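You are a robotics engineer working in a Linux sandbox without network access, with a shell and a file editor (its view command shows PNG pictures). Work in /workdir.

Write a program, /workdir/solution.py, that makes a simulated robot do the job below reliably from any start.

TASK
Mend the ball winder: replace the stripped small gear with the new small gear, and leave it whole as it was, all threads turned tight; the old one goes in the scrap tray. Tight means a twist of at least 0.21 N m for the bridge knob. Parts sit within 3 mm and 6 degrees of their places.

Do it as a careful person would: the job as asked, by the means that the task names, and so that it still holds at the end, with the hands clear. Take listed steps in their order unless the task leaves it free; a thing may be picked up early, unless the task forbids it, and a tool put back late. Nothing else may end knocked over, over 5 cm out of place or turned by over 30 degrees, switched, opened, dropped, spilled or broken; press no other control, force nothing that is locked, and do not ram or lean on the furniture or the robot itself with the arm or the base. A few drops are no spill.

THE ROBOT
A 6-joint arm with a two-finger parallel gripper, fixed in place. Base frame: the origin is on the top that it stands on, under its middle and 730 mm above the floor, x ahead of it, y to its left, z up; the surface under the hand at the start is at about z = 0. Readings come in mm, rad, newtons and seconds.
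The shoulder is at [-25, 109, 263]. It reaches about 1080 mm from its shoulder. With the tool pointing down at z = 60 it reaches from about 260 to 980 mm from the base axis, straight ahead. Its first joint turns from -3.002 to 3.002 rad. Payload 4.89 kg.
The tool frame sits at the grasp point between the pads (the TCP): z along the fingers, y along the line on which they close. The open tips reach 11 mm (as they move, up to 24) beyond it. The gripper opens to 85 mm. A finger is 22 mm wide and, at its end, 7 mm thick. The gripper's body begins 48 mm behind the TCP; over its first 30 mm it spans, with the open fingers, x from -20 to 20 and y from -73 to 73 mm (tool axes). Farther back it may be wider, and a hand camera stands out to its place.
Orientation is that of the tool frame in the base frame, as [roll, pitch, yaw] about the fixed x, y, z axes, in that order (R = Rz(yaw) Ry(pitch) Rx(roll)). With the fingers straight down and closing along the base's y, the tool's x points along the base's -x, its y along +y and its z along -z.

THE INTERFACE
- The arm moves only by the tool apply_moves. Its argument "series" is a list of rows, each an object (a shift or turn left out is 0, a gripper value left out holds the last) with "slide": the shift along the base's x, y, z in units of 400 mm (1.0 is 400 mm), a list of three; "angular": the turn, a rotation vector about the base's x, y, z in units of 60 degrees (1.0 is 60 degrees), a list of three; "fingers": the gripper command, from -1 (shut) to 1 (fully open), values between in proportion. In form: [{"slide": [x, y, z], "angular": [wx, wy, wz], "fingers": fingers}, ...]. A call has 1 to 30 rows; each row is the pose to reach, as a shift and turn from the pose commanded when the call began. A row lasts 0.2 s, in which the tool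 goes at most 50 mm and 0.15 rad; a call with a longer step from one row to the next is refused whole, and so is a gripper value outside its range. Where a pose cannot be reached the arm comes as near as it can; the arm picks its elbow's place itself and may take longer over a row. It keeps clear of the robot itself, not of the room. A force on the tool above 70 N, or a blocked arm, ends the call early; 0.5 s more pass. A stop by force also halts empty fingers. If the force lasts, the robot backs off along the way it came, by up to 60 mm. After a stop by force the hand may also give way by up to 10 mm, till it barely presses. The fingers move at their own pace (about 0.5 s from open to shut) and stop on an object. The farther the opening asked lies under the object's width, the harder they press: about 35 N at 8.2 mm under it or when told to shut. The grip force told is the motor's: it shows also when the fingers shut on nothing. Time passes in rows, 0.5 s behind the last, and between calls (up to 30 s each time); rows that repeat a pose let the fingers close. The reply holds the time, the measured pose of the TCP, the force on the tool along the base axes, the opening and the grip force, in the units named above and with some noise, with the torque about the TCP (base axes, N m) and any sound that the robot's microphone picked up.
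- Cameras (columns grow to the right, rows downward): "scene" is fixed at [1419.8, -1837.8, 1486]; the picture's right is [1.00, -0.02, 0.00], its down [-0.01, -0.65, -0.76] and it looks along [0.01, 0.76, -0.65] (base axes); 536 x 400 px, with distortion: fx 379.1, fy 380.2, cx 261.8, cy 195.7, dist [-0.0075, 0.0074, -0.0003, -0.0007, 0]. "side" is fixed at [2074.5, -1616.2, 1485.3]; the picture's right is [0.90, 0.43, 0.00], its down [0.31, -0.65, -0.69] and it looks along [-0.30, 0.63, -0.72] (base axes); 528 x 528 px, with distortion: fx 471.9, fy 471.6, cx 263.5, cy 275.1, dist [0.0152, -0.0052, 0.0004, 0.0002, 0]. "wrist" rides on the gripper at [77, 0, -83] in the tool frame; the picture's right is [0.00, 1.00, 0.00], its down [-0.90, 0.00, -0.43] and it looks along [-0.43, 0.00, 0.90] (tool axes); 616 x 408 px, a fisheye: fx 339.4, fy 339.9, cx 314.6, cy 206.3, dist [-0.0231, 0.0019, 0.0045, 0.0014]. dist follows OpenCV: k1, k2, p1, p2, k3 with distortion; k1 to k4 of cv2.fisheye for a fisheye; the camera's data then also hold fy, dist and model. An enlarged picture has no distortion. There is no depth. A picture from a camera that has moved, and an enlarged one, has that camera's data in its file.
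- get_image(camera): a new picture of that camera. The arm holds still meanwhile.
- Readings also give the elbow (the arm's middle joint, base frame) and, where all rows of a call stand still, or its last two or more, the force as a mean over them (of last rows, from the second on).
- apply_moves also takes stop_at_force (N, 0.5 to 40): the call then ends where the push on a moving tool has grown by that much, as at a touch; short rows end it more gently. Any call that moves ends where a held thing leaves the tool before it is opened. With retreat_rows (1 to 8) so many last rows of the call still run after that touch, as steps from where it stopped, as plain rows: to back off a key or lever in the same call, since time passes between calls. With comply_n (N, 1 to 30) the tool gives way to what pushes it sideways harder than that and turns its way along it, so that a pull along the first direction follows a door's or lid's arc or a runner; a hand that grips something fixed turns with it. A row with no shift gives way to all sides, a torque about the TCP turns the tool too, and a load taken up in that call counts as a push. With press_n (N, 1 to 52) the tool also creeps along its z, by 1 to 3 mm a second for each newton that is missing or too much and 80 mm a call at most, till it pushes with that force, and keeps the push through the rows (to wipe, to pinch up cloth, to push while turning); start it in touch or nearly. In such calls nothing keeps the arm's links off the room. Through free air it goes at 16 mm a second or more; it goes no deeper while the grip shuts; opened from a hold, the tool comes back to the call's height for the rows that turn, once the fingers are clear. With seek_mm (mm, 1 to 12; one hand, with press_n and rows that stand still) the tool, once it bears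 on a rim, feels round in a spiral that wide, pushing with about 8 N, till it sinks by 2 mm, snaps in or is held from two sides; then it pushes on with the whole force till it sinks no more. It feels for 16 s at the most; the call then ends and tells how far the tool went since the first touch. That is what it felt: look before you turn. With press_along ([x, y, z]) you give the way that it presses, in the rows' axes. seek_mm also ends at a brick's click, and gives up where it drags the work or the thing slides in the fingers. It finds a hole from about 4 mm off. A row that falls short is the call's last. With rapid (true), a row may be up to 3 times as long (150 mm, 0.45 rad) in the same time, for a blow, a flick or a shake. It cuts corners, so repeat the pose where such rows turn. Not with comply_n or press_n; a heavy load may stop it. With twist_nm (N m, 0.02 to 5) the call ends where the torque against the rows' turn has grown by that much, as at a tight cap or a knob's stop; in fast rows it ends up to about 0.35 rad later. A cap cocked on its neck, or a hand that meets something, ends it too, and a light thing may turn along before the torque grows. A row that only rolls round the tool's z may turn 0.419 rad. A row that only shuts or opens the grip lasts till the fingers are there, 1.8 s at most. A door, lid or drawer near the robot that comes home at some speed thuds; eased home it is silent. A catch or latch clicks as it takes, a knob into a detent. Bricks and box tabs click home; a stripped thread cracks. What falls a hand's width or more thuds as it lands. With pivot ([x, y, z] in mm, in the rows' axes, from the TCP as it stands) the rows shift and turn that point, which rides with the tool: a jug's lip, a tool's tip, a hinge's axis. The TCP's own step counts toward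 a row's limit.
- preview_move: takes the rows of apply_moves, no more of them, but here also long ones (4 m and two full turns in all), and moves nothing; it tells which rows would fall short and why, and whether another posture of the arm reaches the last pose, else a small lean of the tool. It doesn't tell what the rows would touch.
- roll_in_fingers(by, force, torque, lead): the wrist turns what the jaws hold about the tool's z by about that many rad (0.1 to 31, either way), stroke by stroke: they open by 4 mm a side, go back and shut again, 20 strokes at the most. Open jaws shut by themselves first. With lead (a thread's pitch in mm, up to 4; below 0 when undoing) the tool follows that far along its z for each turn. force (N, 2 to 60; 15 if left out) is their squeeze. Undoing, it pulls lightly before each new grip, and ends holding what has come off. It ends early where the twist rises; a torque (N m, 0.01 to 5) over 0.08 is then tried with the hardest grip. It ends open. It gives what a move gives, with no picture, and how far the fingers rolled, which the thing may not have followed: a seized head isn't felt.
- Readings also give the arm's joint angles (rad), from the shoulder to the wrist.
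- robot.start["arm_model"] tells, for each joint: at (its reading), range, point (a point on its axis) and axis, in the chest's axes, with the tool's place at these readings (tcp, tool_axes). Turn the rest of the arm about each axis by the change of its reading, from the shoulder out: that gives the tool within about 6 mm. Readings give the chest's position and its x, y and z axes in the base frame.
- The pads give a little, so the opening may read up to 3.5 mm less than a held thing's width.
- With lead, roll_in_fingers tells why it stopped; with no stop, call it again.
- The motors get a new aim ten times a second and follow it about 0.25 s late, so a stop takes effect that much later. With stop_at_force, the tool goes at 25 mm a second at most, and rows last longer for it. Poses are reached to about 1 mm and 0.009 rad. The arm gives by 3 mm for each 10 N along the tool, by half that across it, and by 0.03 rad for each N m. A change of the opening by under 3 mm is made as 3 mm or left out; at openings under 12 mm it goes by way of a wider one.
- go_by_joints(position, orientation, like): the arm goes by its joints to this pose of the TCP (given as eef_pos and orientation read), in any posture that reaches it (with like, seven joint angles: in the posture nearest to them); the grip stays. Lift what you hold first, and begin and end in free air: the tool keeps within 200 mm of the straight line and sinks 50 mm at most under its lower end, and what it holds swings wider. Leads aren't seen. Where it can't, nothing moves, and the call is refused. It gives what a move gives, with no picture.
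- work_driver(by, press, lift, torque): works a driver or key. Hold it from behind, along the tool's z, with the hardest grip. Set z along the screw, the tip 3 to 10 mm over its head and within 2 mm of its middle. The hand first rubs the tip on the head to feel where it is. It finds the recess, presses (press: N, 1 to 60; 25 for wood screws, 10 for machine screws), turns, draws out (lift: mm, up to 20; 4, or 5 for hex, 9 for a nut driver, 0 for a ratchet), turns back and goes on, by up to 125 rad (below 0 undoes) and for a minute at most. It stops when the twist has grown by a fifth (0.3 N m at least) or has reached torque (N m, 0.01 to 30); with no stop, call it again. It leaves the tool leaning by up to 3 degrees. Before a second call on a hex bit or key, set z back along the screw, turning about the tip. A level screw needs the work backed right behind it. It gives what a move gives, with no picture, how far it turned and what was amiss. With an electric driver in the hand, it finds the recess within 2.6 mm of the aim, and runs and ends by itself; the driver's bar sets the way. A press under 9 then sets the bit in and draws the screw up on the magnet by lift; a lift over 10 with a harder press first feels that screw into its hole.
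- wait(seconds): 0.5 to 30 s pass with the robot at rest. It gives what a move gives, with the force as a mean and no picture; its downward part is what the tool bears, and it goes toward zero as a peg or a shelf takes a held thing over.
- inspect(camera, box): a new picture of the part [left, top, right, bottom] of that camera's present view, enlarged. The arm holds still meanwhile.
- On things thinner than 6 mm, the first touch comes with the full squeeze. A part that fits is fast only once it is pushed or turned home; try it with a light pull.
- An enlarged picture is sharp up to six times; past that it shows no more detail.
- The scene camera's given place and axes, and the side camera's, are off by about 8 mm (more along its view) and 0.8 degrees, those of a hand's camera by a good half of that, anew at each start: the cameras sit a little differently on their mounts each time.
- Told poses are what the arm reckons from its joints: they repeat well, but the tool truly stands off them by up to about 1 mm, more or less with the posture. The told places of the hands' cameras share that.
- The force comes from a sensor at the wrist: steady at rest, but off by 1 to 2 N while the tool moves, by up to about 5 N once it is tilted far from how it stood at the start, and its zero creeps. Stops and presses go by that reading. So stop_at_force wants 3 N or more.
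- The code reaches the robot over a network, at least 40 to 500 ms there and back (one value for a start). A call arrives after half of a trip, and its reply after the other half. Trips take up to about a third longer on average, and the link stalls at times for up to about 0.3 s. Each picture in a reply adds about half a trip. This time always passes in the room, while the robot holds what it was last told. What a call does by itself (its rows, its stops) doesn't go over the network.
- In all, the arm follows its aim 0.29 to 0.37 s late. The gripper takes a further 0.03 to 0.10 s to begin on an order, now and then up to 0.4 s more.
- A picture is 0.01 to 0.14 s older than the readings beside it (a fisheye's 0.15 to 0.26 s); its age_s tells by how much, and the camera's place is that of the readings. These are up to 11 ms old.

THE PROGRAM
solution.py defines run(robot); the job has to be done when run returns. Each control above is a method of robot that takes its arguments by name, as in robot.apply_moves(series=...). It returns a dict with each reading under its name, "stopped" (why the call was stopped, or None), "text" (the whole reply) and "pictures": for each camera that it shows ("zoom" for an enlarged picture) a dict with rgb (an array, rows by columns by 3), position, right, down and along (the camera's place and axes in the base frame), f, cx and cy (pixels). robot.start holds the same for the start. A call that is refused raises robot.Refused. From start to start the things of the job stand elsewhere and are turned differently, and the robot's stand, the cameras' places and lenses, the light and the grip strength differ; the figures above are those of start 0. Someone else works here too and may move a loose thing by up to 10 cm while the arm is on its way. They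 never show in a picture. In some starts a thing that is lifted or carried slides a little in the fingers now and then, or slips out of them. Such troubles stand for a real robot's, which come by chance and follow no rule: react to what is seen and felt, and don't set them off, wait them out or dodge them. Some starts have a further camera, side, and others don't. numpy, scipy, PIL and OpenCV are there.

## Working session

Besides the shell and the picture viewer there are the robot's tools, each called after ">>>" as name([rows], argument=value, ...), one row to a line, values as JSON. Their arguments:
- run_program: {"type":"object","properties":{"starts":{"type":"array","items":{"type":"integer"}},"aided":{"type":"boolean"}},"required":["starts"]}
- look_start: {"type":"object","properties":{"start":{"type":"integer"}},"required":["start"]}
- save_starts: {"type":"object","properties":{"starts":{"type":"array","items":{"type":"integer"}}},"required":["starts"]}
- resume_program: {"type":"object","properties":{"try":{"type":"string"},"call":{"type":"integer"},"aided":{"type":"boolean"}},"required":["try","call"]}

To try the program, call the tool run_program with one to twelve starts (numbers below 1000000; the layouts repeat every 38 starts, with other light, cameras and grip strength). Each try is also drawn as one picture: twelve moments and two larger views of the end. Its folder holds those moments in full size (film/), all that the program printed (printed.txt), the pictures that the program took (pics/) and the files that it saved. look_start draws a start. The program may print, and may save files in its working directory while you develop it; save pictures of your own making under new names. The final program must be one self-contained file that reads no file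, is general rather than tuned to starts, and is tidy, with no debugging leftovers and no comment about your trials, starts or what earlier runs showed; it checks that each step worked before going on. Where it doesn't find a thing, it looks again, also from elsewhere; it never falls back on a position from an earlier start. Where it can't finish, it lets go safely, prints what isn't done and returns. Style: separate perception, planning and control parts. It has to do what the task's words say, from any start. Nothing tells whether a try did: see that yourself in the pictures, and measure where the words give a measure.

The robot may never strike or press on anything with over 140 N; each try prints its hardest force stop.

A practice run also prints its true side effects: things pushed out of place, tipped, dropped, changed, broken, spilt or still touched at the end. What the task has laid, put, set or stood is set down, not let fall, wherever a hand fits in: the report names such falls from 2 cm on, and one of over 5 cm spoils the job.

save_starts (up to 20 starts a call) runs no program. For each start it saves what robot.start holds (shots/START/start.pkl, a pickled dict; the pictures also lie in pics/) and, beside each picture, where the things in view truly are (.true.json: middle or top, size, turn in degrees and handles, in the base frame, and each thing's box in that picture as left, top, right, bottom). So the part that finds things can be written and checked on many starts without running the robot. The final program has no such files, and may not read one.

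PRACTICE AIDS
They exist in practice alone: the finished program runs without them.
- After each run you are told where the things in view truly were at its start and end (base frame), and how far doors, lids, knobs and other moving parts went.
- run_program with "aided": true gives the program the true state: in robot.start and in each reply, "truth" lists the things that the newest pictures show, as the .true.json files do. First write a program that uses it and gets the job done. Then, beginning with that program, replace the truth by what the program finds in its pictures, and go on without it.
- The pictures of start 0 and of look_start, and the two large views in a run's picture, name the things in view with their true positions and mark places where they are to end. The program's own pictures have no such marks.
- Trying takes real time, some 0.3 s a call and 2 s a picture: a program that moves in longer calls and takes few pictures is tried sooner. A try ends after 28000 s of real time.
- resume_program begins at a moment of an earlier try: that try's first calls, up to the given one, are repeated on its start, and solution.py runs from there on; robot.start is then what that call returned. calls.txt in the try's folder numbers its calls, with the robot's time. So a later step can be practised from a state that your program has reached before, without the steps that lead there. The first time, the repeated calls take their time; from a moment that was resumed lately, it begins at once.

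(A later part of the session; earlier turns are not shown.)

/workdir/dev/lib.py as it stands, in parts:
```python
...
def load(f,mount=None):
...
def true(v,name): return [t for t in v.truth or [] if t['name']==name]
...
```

>>> run_program(starts=[260,261,262,263,264,265,266,267,268,269,270,271])

```text
start 260: the program ran to its end; ended at 1449 s after 625 calls; force stops 0; side effects: none; picture: runs/059_start260/film.png
truly, at the start (base frame, mm): wooden gear middle [265.0, 525.0, 58.0], turned 90.0 degrees; new small gear middle [437.0, 317.0, 27.0], turned 156.0 degrees; gear bridge middle [265.0, 486.0, 61.0], turned 90.0 degrees; platter middle [265.0, 430.0, 75.0], turned 90.0 degrees; winding cone middle [265.0, 430.0, 122.0], turned 90.0 degrees; bridge knob middle [265.0, 362.0, 75.0], turned 90.0 degrees; bridge knob middle [265.0, 610.0, 75.0], turned 90.0 degrees; winder crank middle [288.0, 525.0, 95.0], turned 90.0 degrees; end cap middle [265.0, 430.0, 174.0], turned 90.0 degrees; stripped small gear middle [265.0, 430.0, 52.0], turned 90.0 degrees; winder scrap top [370.0, 770.0, 13.0], turned 90.0 degrees; ball winder leaflet middle [7.0, 480.0, 213.0], turned 90.0 degrees; ball winder base middle [265.0, 475.0, 93.0], turned 90.0 degrees; ball winder kit board middle [310.0, 480.0, 5.0], turned 90.0 degrees
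truly, at the end (base frame, mm): wooden gear middle [264.0, 523.0, 58.0], turned 89.0 degrees; new small gear middle [263.0, 428.0, 52.0], turned 155.0 degrees; gear bridge middle [264.0, 484.0, 61.0], turned 90.0 degrees; platter middle [263.0, 428.0, 75.0], turned 105.0 degrees; winding cone middle [263.0, 429.0, 122.0], turned 89.0 degrees; bridge knob middle [262.0, 360.0, 75.0], turned 126.0 degrees; bridge knob middle [265.0, 608.0, 75.0], turned 99.0 degrees; winder crank middle [287.0, 523.0, 95.0], turned 90.0 degrees; end cap middle [263.0, 428.0, 174.0], turned 73.0 degrees; stripped small gear middle [371.0, 770.0, 31.0], turned 50.0 degrees; winder scrap top [371.0, 770.0, 13.0], turned 90.0 degrees; ball winder base middle [264.0, 473.0, 93.0], turned 89.0 degrees; ball winder kit board middle [311.0, 480.0, 5.0], turned 90.0 degrees; ball winder leaflet middle [7.0, 480.0, 213.0], turned 90.0 degrees; scrap tray middle [371.0, 770.0, 23.0], turned 90.0 degrees
The winder is mended.

start 261: the program ran to its end; ended at 1215 s after 626 calls; force stops 0; side effects: none; picture: runs/059_start261/film.png
truly, at the start (base frame, mm): wooden gear middle [265.0, 525.0, 58.0], turned 90.0 degrees; new small gear middle [423.0, 425.0, 27.0], turned -70.0 degrees; gear bridge middle [265.0, 486.0, 61.0], turned 90.0 degrees; platter middle [265.0, 430.0, 75.0], turned 90.0 degrees; winding cone middle [265.0, 430.0, 122.0], turned 90.0 degrees; bridge knob middle [265.0, 362.0, 75.0], turned 90.0 degrees; bridge knob middle [265.0, 610.0, 75.0], turned 90.0 degrees; winder crank middle [288.0, 525.0, 95.0], turned 90.0 degrees; end cap middle [265.0, 430.0, 174.0], turned 90.0 degrees; stripped small gear middle [265.0, 430.0, 52.0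], turned 90.0 degrees; winder scrap top [370.0, 770.0, 13.0], turned 90.0 degrees; ball winder base middle [265.0, 475.0, 93.0], turned 90.0 degrees; ball winder kit board middle [310.0, 480.0, 5.0], turned 90.0 degrees; ball winder leaflet middle [7.0, 480.0, 213.0], turned 90.0 degrees
truly, at the end (base frame, mm): wooden gear middle [264.0, 526.0, 58.0], turned 90.0 degrees; new small gear middle [264.0, 431.0, 52.0], turned -74.0 degrees; gear bridge middle [265.0, 486.0, 61.0], turned 90.0 degrees; platter middle [264.0, 431.0, 75.0], turned 84.0 degrees; winding cone middle [263.0, 431.0, 122.0], turned 95.0 degrees; bridge knob middle [263.0, 363.0, 75.0], turned -175.0 degrees; bridge knob middle [265.0, 611.0, 75.0], turned -177.0 degrees; winder crank middle [287.0, 526.0, 95.0], turned 90.0 degrees; end cap middle [264.0, 431.0, 174.0], turned 91.0 degrees; stripped small gear middle [370.0, 771.0, 31.0], turned 50.0 degrees; winder scrap top [370.0, 770.0, 13.0], turned 90.0 degrees; ball winder base middle [264.0, 476.0, 93.0], turned 90.0 degrees; ball winder kit board middle [310.0, 481.0, 5.0], turned 90.0 degrees; ball winder leaflet middle [7.0, 480.0, 213.0], turned 90.0 degrees; scrap tray middle [370.0, 770.0, 23.0], turned 90.0 degrees
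The winder is mended.

start 262: the program ran to its end; ended at 1506 s after 655 calls; force stops 0; side effects: none; picture: runs/059_start262/film.png
truly, at the start (base frame, mm): wooden gear middle [265.0, 525.0, 58.0], turned 90.0 degrees; new small gear middle [326.0, 199.0, 27.0], turned 31.0 degrees; gear bridge middle [265.0, 486.0, 61.0], turned 90.0 degrees; platter middle [265.0, 430.0, 75.0], turned 90.0 degrees; winding cone middle [265.0, 430.0, 122.0], turned 90.0 degrees; bridge knob middle [265.0, 362.0, 75.0], turned 90.0 degrees; bridge knob middle [265.0, 610.0, 75.0], turned 90.0 degrees; winder crank middle [288.0, 525.0, 95.0], turned 90.0 degrees; end cap middle [265.0, 430.0, 174.0], turned 90.0 degrees; winder scrap top [370.0, 770.0, 13.0], turned 90.0 degrees; ball winder leaflet middle [7.0, 480.0, 213.0], turned 90.0 degrees; ball winder base middle [265.0, 475.0, 93.0], turned 90.0 degrees; ball winder kit board middle [310.0, 480.0, 5.0], turned 90.0 degrees
truly, at the end (base frame, mm): wooden gear middle [264.0, 523.0, 58.0], turned 90.0 degrees; new small gear middle [263.0, 428.0, 52.0], turned 24.0 degrees; gear bridge middle [263.0, 484.0, 61.0], turned 90.0 degrees; platter middle [263.0, 428.0, 75.0], turned 93.0 degrees; winding cone middle [264.0, 429.0, 122.0], turned 90.0 degrees; bridge knob middle [263.0, 361.0, 75.0], turned 134.0 degrees; bridge knob middle [265.0, 609.0, 75.0], turned 117.0 degrees; winder crank middle [287.0, 523.0, 95.0], turned 89.0 degrees; end cap middle [263.0, 429.0, 174.0], turned 90.0 degrees; stripped small gear middle [371.0, 770.0, 31.0], turned 50.0 degrees; winder scrap top [371.0, 770.0, 13.0], turned 90.0 degrees; ball winder base middle [264.0, 474.0, 93.0], turned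 90.0 degrees; ball winder kit board middle [310.0, 480.0, 5.0], turned 90.0 degrees; ball winder leaflet middle [7.0, 480.0, 213.0], turned 90.0 degrees; scrap tray middle [371.0, 770.0, 23.0], turned 90.0 degrees
gear bridge: it slipped from the fingers
The winder is mended.

start 263: the program ran to its end; ended at 1406 s after 639 calls; force stops 0; side effects: none; picture: runs/059_start263/film.png
truly, at the start (base frame, mm): wooden gear middle [265.0, 525.0, 58.0], turned 90.0 degrees; new small gear middle [405.0, 209.0, 27.0], turned 77.0 degrees; gear bridge middle [265.0, 486.0, 61.0], turned 90.0 degrees; platter middle [265.0, 430.0, 75.0], turned 90.0 degrees; winding cone middle [265.0, 430.0, 122.0], turned 90.0 degrees; bridge knob middle [265.0, 362.0, 75.0], turned 90.0 degrees; winder crank middle [288.0, 525.0, 95.0], turned 90.0 degrees; end cap middle [265.0, 430.0, 174.0], turned 90.0 degrees; stripped small gear middle [265.0, 430.0, 52.0], turned 90.0 degrees; winder scrap top [370.0, 770.0, 13.0], turned 90.0 degrees; ball winder leaflet middle [7.0, 480.0, 213.0], turned 90.0 degrees
truly, at the end (base frame, mm): wooden gear middle [264.0, 524.0, 58.0], turned 90.0 degrees; new small gear middle [263.0, 429.0, 52.0], turned 73.0 degrees; gear bridge middle [264.0, 485.0, 61.0], turned 89.0 degrees; platter middle [263.0, 429.0, 75.0], turned 90.0 degrees; winding cone middle [263.0, 429.0, 122.0], turned 90.0 degrees; bridge knob middle [263.0, 361.0, 75.0], turned 131.0 degrees; bridge knob middle [265.0, 609.0, 75.0], turned 128.0 degrees; winder crank middle [287.0, 524.0, 95.0], turned 90.0 degrees; end cap middle [263.0, 429.0, 174.0], turned 90.0 degrees; stripped small gear middle [371.0, 771.0, 31.0], turned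 50.0 degrees; winder scrap top [371.0, 771.0, 13.0], turned 90.0 degrees; ball winder base middle [264.0, 474.0, 93.0], turned 90.0 degrees; ball winder kit board middle [311.0, 481.0, 5.0], turned 90.0 degrees; ball winder leaflet middle [7.0, 480.0, 213.0], turned 90.0 degrees; scrap tray middle [371.0, 771.0, 23.0], turned 90.0 degrees
platter: it has to be set down and taken anew
The winder is mended.

start 264: the program ran to its end; ended at 1279 s after 655 calls; force stops 0; side effects: none; picture: runs/059_start264/film.png
truly, at the start (base frame, mm): wooden gear middle [265.0, 525.0, 58.0], turned 90.0 degrees; new small gear middle [402.0, 194.0, 27.0], turned -137.0 degrees; gear bridge middle [265.0, 486.0, 61.0], turned 90.0 degrees; platter middle [265.0, 430.0, 75.0], turned 90.0 degrees; winding cone middle [265.0, 430.0, 122.0], turned 90.0 degrees; bridge knob middle [265.0, 362.0, 75.0], turned 90.0 degrees; bridge knob middle [265.0, 610.0, 75.0], turned 90.0 degrees; winder crank middle [288.0, 525.0, 95.0], turned 90.0 degrees; end cap middle [265.0, 430.0, 174.0], turned 90.0 degrees; stripped small gear middle [265.0, 430.0, 52.0], turned 90.0 degrees; winder scrap top [370.0, 770.0, 13.0], turned 90.0 degrees; ball winder leaflet middle [7.0, 480.0, 213.0], turned 90.0 degrees
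truly, at the end (base frame, mm): wooden gear middle [263.0, 523.0, 58.0], turned 90.0 degrees; new small gear middle [262.0, 428.0, 52.0], turned -139.0 degrees; gear bridge middle [263.0, 483.0, 61.0], turned 90.0 degrees; platter middle [263.0, 429.0, 75.0], turned 90.0 degrees; winding cone middle [262.0, 428.0, 122.0], turned 90.0 degrees; bridge knob middle [262.0, 360.0, 75.0], turned 122.0 degrees; bridge knob middle [263.0, 608.0, 75.0], turned 121.0 degrees; winder crank middle [286.0, 523.0, 95.0], turned 90.0 degrees; end cap middle [262.0, 428.0, 174.0], turned 90.0 degrees; stripped small gear middle [371.0, 770.0, 31.0], turned 50.0 degrees; winder scrap top [371.0, 770.0, 13.0], turned 90.0 degrees; ball winder base middle [262.0, 473.0, 93.0], turned 90.0 degrees; ball winder kit board middle [311.0, 480.0, 5.0], turned 90.0 degrees; ball winder leaflet middle [7.0, 480.0, 213.0], turned 90.0 degrees; scrap tray middle [371.0, 770.0, 23.0], turned 90.0 degrees
platter: it has to be set down and taken anew
The winder is mended.

start 265: the program ran to its end; ended at 1264 s after 619 calls; force stops 0; side effects: none; picture: runs/059_start265/film.png
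truly, at the start (base frame, mm): wooden gear middle [265.0, 525.0, 58.0], turned 90.0 degrees; new small gear middle [275.0, 224.0, 27.0], turned -170.0 degrees; gear bridge middle [265.0, 486.0, 61.0], turned 90.0 degrees; platter middle [265.0, 430.0, 75.0], turned 90.0 degrees; winding cone middle [265.0, 430.0, 122.0], turned 90.0 degrees; bridge knob middle [265.0, 362.0, 75.0], turned 90.0 degrees; bridge knob middle [265.0, 610.0, 75.0], turned 90.0 degrees; winder crank middle [288.0, 525.0, 95.0], turned 90.0 degrees; end cap middle [265.0, 430.0, 174.0], turned 90.0 degrees; stripped small gear middle [265.0, 430.0, 52.0], turned 90.0 degrees; winder scrap top [370.0, 770.0, 13.0], turned 90.0 degrees; ball winder leaflet middle [7.0, 480.0, 213.0], turned 90.0 degrees; ball winder base middle [265.0, 475.0, 93.0], turned 90.0 degrees; ball winder kit board middle [310.0, 480.0, 5.0], turned 90.0 degrees; scrap tray middle [370.0, 770.0, 23.0], turned 90.0 degrees
truly, at the end (base frame, mm): wooden gear middle [263.0, 525.0, 58.0], turned 90.0 degrees; new small gear middle [263.0, 429.0, 52.0], turned -172.0 degrees; gear bridge middle [263.0, 486.0, 61.0], turned 89.0 degrees; platter middle [262.0, 429.0, 75.0], turned 79.0 degrees; winding cone middle [263.0, 429.0, 122.0], turned 89.0 degrees; bridge knob middle [262.0, 362.0, 75.0], turned 122.0 degrees; bridge knob middle [264.0, 610.0, 75.0], turned 144.0 degrees; winder crank middle [286.0, 525.0, 95.0], turned 90.0 degrees; end cap middle [263.0, 430.0, 174.0], turned 90.0 degrees; stripped small gear middle [370.0, 771.0, 31.0], turned 53.0 degrees; winder scrap top [370.0, 770.0, 13.0], turned 90.0 degrees; ball winder base middle [263.0, 475.0, 93.0], turned 90.0 degrees; ball winder kit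 board middle [310.0, 480.0, 5.0], turned 90.0 degrees; ball winder leaflet middle [7.0, 480.0, 213.0], turned 90.0 degrees; scrap tray middle [370.0, 770.0, 23.0], turned 90.0 degrees
The winder is mended.

start 266: the program ran to its end; ended at 1651 s after 780 calls; force stops 0; side effects: none; picture: runs/059_start266/film.png
truly, at the start (base frame, mm): wooden gear middle [264.0, 525.0, 58.0], turned 90.0 degrees; new small gear middle [452.0, 254.0, 27.0], turned -142.0 degrees; gear bridge middle [264.0, 486.0, 61.0], turned 90.0 degrees; platter middle [264.0, 430.0, 75.0], turned 90.0 degrees; winding cone middle [264.0, 430.0, 122.0], turned 90.0 degrees; bridge knob middle [264.0, 362.0, 75.0], turned 90.0 degrees; bridge knob middle [264.0, 610.0, 75.0], turned 90.0 degrees; winder crank middle [287.0, 525.0, 95.0], turned 90.0 degrees; stripped small gear middle [264.0, 430.0, 52.0], turned 90.0 degrees; winder scrap top [369.0, 770.0, 13.0], turned 90.0 degrees
truly, at the end (base frame, mm): wooden gear middle [263.0, 523.0, 58.0], turned 90.0 degrees; new small gear middle [263.0, 428.0, 52.0], turned -140.0 degrees; gear bridge middle [263.0, 483.0, 61.0], turned 89.0 degrees; platter middle [263.0, 428.0, 75.0], turned 75.0 degrees; winding cone middle [263.0, 427.0, 122.0], turned 90.0 degrees; bridge knob middle [262.0, 360.0, 75.0], turned 139.0 degrees; bridge knob middle [264.0, 608.0, 75.0], turned -138.0 degrees; winder crank middle [286.0, 523.0, 95.0], turned 90.0 degrees; end cap middle [263.0, 428.0, 174.0], turned 91.0 degrees; stripped small gear middle [370.0, 771.0, 31.0], turned 50.0 degrees; winder scrap top [370.0, 770.0, 13.0], turned 90.0 degrees; ball winder base middle [263.0, 473.0, 93.0], turned 90.0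 degrees; ball winder kit board middle [310.0, 480.0, 5.0], turned 90.0 degrees; ball winder leaflet middle [6.0, 480.0, 213.0], turned 90.0 degrees; scrap tray middle [370.0, 770.0, 23.0], turned 90.0 degrees
right bridge knob: it did not come down to the bridge
The winder is mended.

start 267: the program ran to its end; ended at 1402 s after 689 calls; force stops 0; side effects: none; picture: runs/059_start267/film.png
truly, at the start (base frame, mm): wooden gear middle [264.0, 525.0, 58.0], turned 90.0 degrees; new small gear middle [434.0, 164.0, 27.0], turned -21.0 degrees; gear bridge middle [264.0, 486.0, 61.0], turned 90.0 degrees; platter middle [264.0, 430.0, 75.0], turned 90.0 degrees; winding cone middle [264.0, 430.0, 122.0], turned 90.0 degrees; bridge knob middle [264.0, 362.0, 75.0], turned 90.0 degrees; bridge knob middle [264.0, 610.0, 75.0], turned 90.0 degrees; winder crank middle [287.0, 525.0, 95.0], turned 90.0 degrees; stripped small gear middle [264.0, 430.0, 52.0], turned 90.0 degrees; winder scrap top [291.0, 706.0, 13.0], turned 94.0 degrees
truly, at the end (base frame, mm): wooden gear middle [262.0, 523.0, 58.0], turned 90.0 degrees; new small gear middle [261.0, 429.0, 52.0], turned -41.0 degrees; gear bridge middle [262.0, 484.0, 61.0], turned 90.0 degrees; platter middle [262.0, 428.0, 75.0], turned 91.0 degrees; winding cone middle [261.0, 428.0, 122.0], turned 90.0 degrees; bridge knob middle [261.0, 360.0, 75.0], turned 125.0 degrees; bridge knob middle [262.0, 608.0, 75.0], turned -156.0 degrees; winder crank middle [285.0, 523.0, 95.0], turned 90.0 degrees; end cap middle [261.0, 428.0, 174.0], turned 90.0 degrees; stripped small gear middle [292.0, 707.0, 31.0], turned 90.0 degrees; winder scrap top [292.0, 707.0, 13.0],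 turned 94.0 degrees; ball winder base middle [261.0, 473.0, 93.0], turned 90.0 degrees; ball winder kit board middle [310.0, 481.0, 5.0], turned 90.0 degrees; scrap tray middle [292.0, 707.0, 23.0], turned 94.0 degrees; ball winder leaflet middle [6.0, 480.0, 213.0], turned 90.0 degrees
right bridge knob: it slipped from the fingers
new gear: it slipped from the fingers
The winder is mended.

start 268: the program ran to its end; ended at 1241 s after 613 calls; force stops 0; side effects: none; picture: runs/059_start268/film.png
truly, at the start (base frame, mm): wooden gear middle [215.0, 575.0, 58.0], turned 90.0 degrees; new small gear middle [384.0, 296.0, 27.0], turned -14.0 degrees; gear bridge middle [215.0, 536.0, 61.0], turned 90.0 degrees; platter middle [215.0, 480.0, 75.0], turned 90.0 degrees; winding cone middle [215.0, 480.0, 122.0], turned 90.0 degrees; bridge knob middle [215.0, 412.0, 75.0], turned 90.0 degrees; bridge knob middle [215.0, 660.0, 75.0], turned 90.0 degrees; winder crank middle [238.0, 575.0, 95.0], turned 90.0 degrees; end cap middle [215.0, 480.0, 174.0], turned 90.0 degrees; stripped small gear middle [215.0, 480.0, 52.0], turned 90.0 degrees; winder scrap top [320.0, 820.0, 13.0], turned 90.0 degrees; ball winder leaflet middle [-43.0, 530.0, 213.0], turned 90.0 degrees; ball winder base middle [215.0, 525.0, 93.0], turned 90.0 degrees; ball winder kit board middle [260.0, 530.0, 5.0], turned 90.0 degrees
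truly, at the end (base frame, mm): wooden gear middle [214.0, 573.0, 58.0], turned 89.0 degrees; new small gear middle [214.0, 478.0, 52.0], turned -9.0 degrees; gear bridge middle [214.0, 534.0, 61.0], turned 89.0 degrees; platter middle [213.0, 478.0, 75.0], turned 75.0 degrees; winding cone middle [213.0, 478.0, 122.0], turned 90.0 degrees; bridge knob middle [213.0, 410.0, 75.0], turned 115.0 degrees; bridge knob middle [215.0, 658.0, 75.0], turned 121.0 degrees; winder crank middle [237.0, 573.0, 95.0], turned 90.0 degrees; end cap middle [213.0, 478.0, 174.0], turned 88.0 degrees; stripped small gear middle [321.0, 821.0, 31.0], turned 50.0 degrees; winder scrap top [321.0, 821.0, 13.0], turned 90.0 degrees; ball winder base middle [214.0, 523.0, 93.0], turned 89.0 degrees; ball winder kit board middle [261.0, 531.0, 5.0], turned 90.0 degrees; ball winder leaflet middle [-43.0, 530.0, 213.0], turned 90.0 degrees; scrap tray middle [321.0, 821.0, 23.0], turned 90.0 degrees
The winder is mended.

start 269: the program ran to its end; ended at 1452 s after 617 calls; force stops 0; side effects: none; picture: runs/059_start269/film.png
truly, at the start (base frame, mm): wooden gear middle [265.0, 525.0, 58.0], turned 90.0 degrees; new small gear middle [301.0, 223.0, 27.0], turned 84.0 degrees; gear bridge middle [265.0, 486.0, 61.0], turned 90.0 degrees; platter middle [265.0, 430.0, 75.0], turned 90.0 degrees; winding cone middle [265.0, 430.0, 122.0], turned 90.0 degrees; bridge knob middle [265.0, 362.0, 75.0], turned 90.0 degrees; bridge knob middle [265.0, 610.0, 75.0], turned 90.0 degrees; winder crank middle [288.0, 525.0, 95.0], turned 90.0 degrees; end cap middle [265.0, 430.0, 174.0], turned 90.0 degrees; stripped small gear middle [265.0, 430.0, 52.0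], turned 90.0 degrees; winder scrap top [370.0, 770.0, 13.0], turned 90.0 degrees
truly, at the end (base frame, mm): wooden gear middle [263.0, 523.0, 58.0], turned 90.0 degrees; new small gear middle [263.0, 428.0, 52.0], turned 89.0 degrees; gear bridge middle [262.0, 484.0, 61.0], turned 90.0 degrees; platter middle [263.0, 428.0, 75.0], turned 89.0 degrees; winding cone middle [262.0, 428.0, 122.0], turned 90.0 degrees; bridge knob middle [262.0, 360.0, 75.0], turned 125.0 degrees; bridge knob middle [264.0, 608.0, 75.0], turned 126.0 degrees; winder crank middle [286.0, 523.0, 95.0], turned 90.0 degrees; end cap middle [263.0, 428.0, 174.0], turned 89.0 degrees; stripped small gear middle [370.0, 770.0, 31.0], turned 50.0 degrees; winder scrap top [370.0, 770.0, 13.0], turned 90.0 degrees; ball winder base middle [263.0, 473.0, 93.0], turned 90.0 degrees; ball winder kit board middle [310.0, 480.0, 5.0], turned 90.0 degrees; ball winder leaflet middle [3.0, 480.0, 213.0], turned 90.0 degrees; scrap tray middle [370.0, 770.0, 23.0], turned 90.0 degrees
The winder is mended.

start 270: the program ran to its end; ended at 1422 s after 617 calls; force stops 0; side effects: none; picture: runs/059_start270/film.png
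truly, at the start (base frame, mm): wooden gear middle [265.0, 525.0, 58.0], turned 90.0 degrees; new small gear middle [316.0, 166.0, 27.0], turned -80.0 degrees; gear bridge middle [265.0, 486.0, 61.0], turned 90.0 degrees; platter middle [265.0, 430.0, 75.0], turned 90.0 degrees; winding cone middle [265.0, 430.0, 122.0], turned 90.0 degrees; winder crank middle [288.0, 525.0, 95.0], turned 90.0 degrees; end cap middle [265.0, 430.0, 174.0], turned 90.0 degrees; winder scrap top [370.0, 770.0, 13.0], turned 90.0 degrees; ball winder leaflet middle [7.0, 480.0, 213.0], turned 90.0 degrees
truly, at the end (base frame, mm): wooden gear middle [264.0, 523.0, 58.0], turned 89.0 degrees; new small gear middle [263.0, 429.0, 52.0], turned -74.0 degrees; gear bridge middle [263.0, 485.0, 61.0], turned 89.0 degrees; platter middle [263.0, 429.0, 75.0], turned 89.0 degrees; winding cone middle [262.0, 429.0, 122.0], turned 92.0 degrees; bridge knob middle [262.0, 361.0, 75.0], turned 175.0 degrees; bridge knob middle [265.0, 609.0, 75.0], turned 104.0 degrees; winder crank middle [287.0, 523.0, 95.0], turned 90.0 degrees; end cap middle [263.0, 429.0, 174.0], turned 90.0 degrees; stripped small gear middle [371.0, 770.0, 31.0], turned 50.0 degrees; winder scrap top [371.0, 770.0, 13.0], turned 90.0 degrees; ball winder base middle [263.0, 474.0, 93.0], turned 89.0 degrees; ball winder kit board middle [311.0, 480.0, 5.0], turned 90.0 degrees; ball winder leaflet middle [7.0, 480.0, 213.0], turned 90.0 degrees; scrap tray middle [371.0, 770.0, 23.0], turned 90.0 degrees
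The winder is mended.

start 271: the program ran to its end; ended at 1223 s after 607 calls; force stops 0; side effects: none; picture: runs/059_start271/film.png
truly, at the start (base frame, mm): wooden gear middle [265.0, 575.0, 58.0], turned 90.0 degrees; new small gear middle [442.0, 335.0, 27.0], turned 58.0 degrees; gear bridge middle [265.0, 536.0, 61.0], turned 90.0 degrees; platter middle [265.0, 480.0, 75.0], turned 90.0 degrees; winding cone middle [265.0, 480.0, 122.0], turned 90.0 degrees; bridge knob middle [265.0, 412.0, 75.0], turned 90.0 degrees; bridge knob middle [265.0, 660.0, 75.0], turned 90.0 degrees; winder crank middle [288.0, 575.0, 95.0], turned 90.0 degrees; end cap middle [265.0, 480.0, 174.0], turned 90.0 degrees; stripped small gear middle [265.0, 480.0, 52.0], turned 90.0 degrees; winder scrap top [370.0, 820.0, 13.0], turned 90.0 degrees
truly, at the end (base frame, mm): wooden gear middle [264.0, 575.0, 58.0], turned 90.0 degrees; new small gear middle [264.0, 480.0, 52.0], turned 57.0 degrees; gear bridge middle [265.0, 536.0, 61.0], turned 90.0 degrees; platter middle [264.0, 479.0, 75.0], turned 84.0 degrees; winding cone middle [264.0, 480.0, 122.0], turned 90.0 degrees; bridge knob middle [264.0, 412.0, 75.0], turned -178.0 degrees; bridge knob middle [265.0, 660.0, 75.0], turned -178.0 degrees; winder crank middle [287.0, 575.0, 95.0], turned 90.0 degrees; end cap middle [264.0, 480.0, 174.0], turned 90.0 degrees; stripped small gear middle [370.0, 820.0, 31.0], turned 50.0 degrees; winder scrap top [370.0, 820.0, 13.0], turned 90.0 degrees; ball winder base middle [264.0, 525.0, 93.0], turned 90.0 degrees; ball winder kit board middle [310.0, 530.0, 5.0], turned 90.0 degrees; ball winder leaflet middle [5.0, 529.0, 213.0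], turned 89.0 degrees; scrap tray middle [370.0, 820.0, 23.0], turned 90.0 degrees
The winder is mended.
```

```bash
cd /workdir && rm -rf runs/059*/pics; ls runs/059_start266; cat runs/059_start266/printed.txt; python3 - <<'E'
import json,glob
for n in (3,5,0,1):
    for f in glob.glob(f'shots/{n}/pics/*.true.json'):
        d=json.load(open(f))
        for t in (d if isinstance(d,list) else d.get('things',d)):
            if 'leaflet' in t['name']: print(n,f[-22:],t.get('centre'),t.get('yaw'))
E
grep -n -i "roll_in" runs/059_start266/calls.txt | cut -c1-260; grep -n -i "roll_in" runs/059_start271/calls.txt | cut -c1-260
```

```text
calls.txt
film
film.png
printed.txt
solution.py
right bridge knob: it did not come down to the bridge
The winder is mended.
3 cs/000_wrist.true.json [3.0, 480.0, 213.0] 90.0
3 ics/000_side.true.json [3.0, 480.0, 213.0] 90.0
3 cs/000_scene.true.json [3.0, 480.0, 213.0] 90.0
5 cs/000_wrist.true.json [5.0, 529.0, 213.0] 89.0
5 ics/000_side.true.json [5.0, 529.0, 213.0] 89.0
5 cs/000_scene.true.json [5.0, 529.0, 213.0] 89.0
0 cs/000_wrist.true.json [7.0, 480.0, 213.0] 90.0
0 ics/000_side.true.json [7.0, 480.0, 213.0] 90.0
0 cs/000_scene.true.json [7.0, 480.0, 213.0] 90.0
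1 cs/000_wrist.true.json [7.0, 480.0, 213.0] 90.0
1 ics/000_side.true.json [7.0, 480.0, 213.0] 90.0
1 cs/000_scene.true.json [7.0, 480.0, 213.0] 90.0
435:435 916.0 s roll_in_fingers
438:438 932.1 s roll_in_fingers
655:655 1417.0 s roll_in_fingers
658:658 1433.3 s roll_in_fingers
422:422 849.8 s roll_in_fingers
425:425 864.5 s roll_in_fingers
502:502 1028.7 s roll_in_fingers
505:505 1044.0 s roll_in_fingers
```

View /workdir/runs/059_start266/film.png

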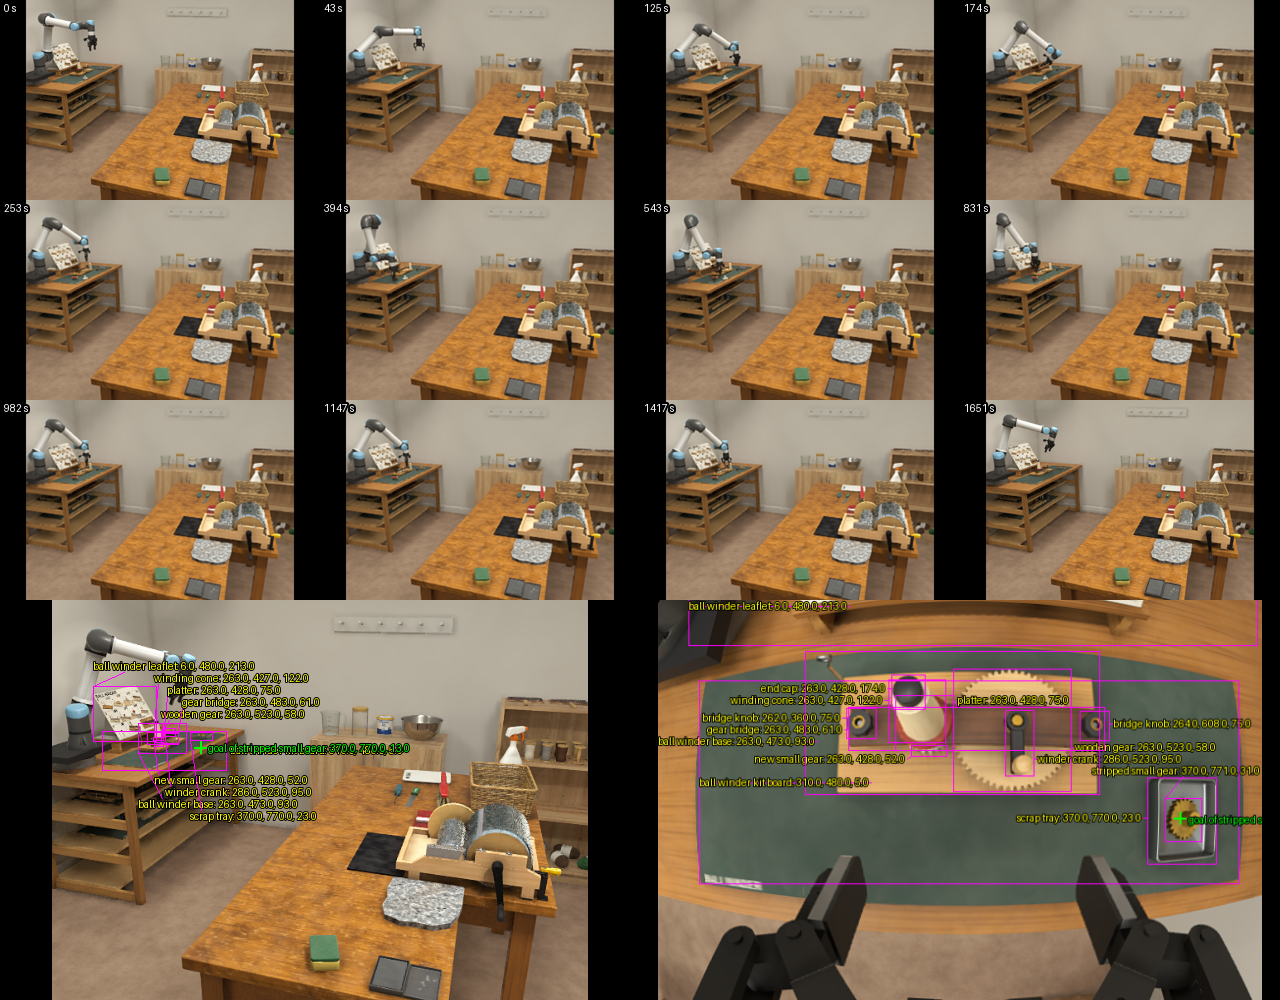

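>>> save_starts(starts=[269,271])

```text
shots/269: start.pkl, pics/000_scene.true.json, pics/000_wrist.true.json, pics/000_side.true.json
shots/271: start.pkl, pics/000_scene.true.json, pics/000_wrist.true.json, pics/000_side.true.json
```

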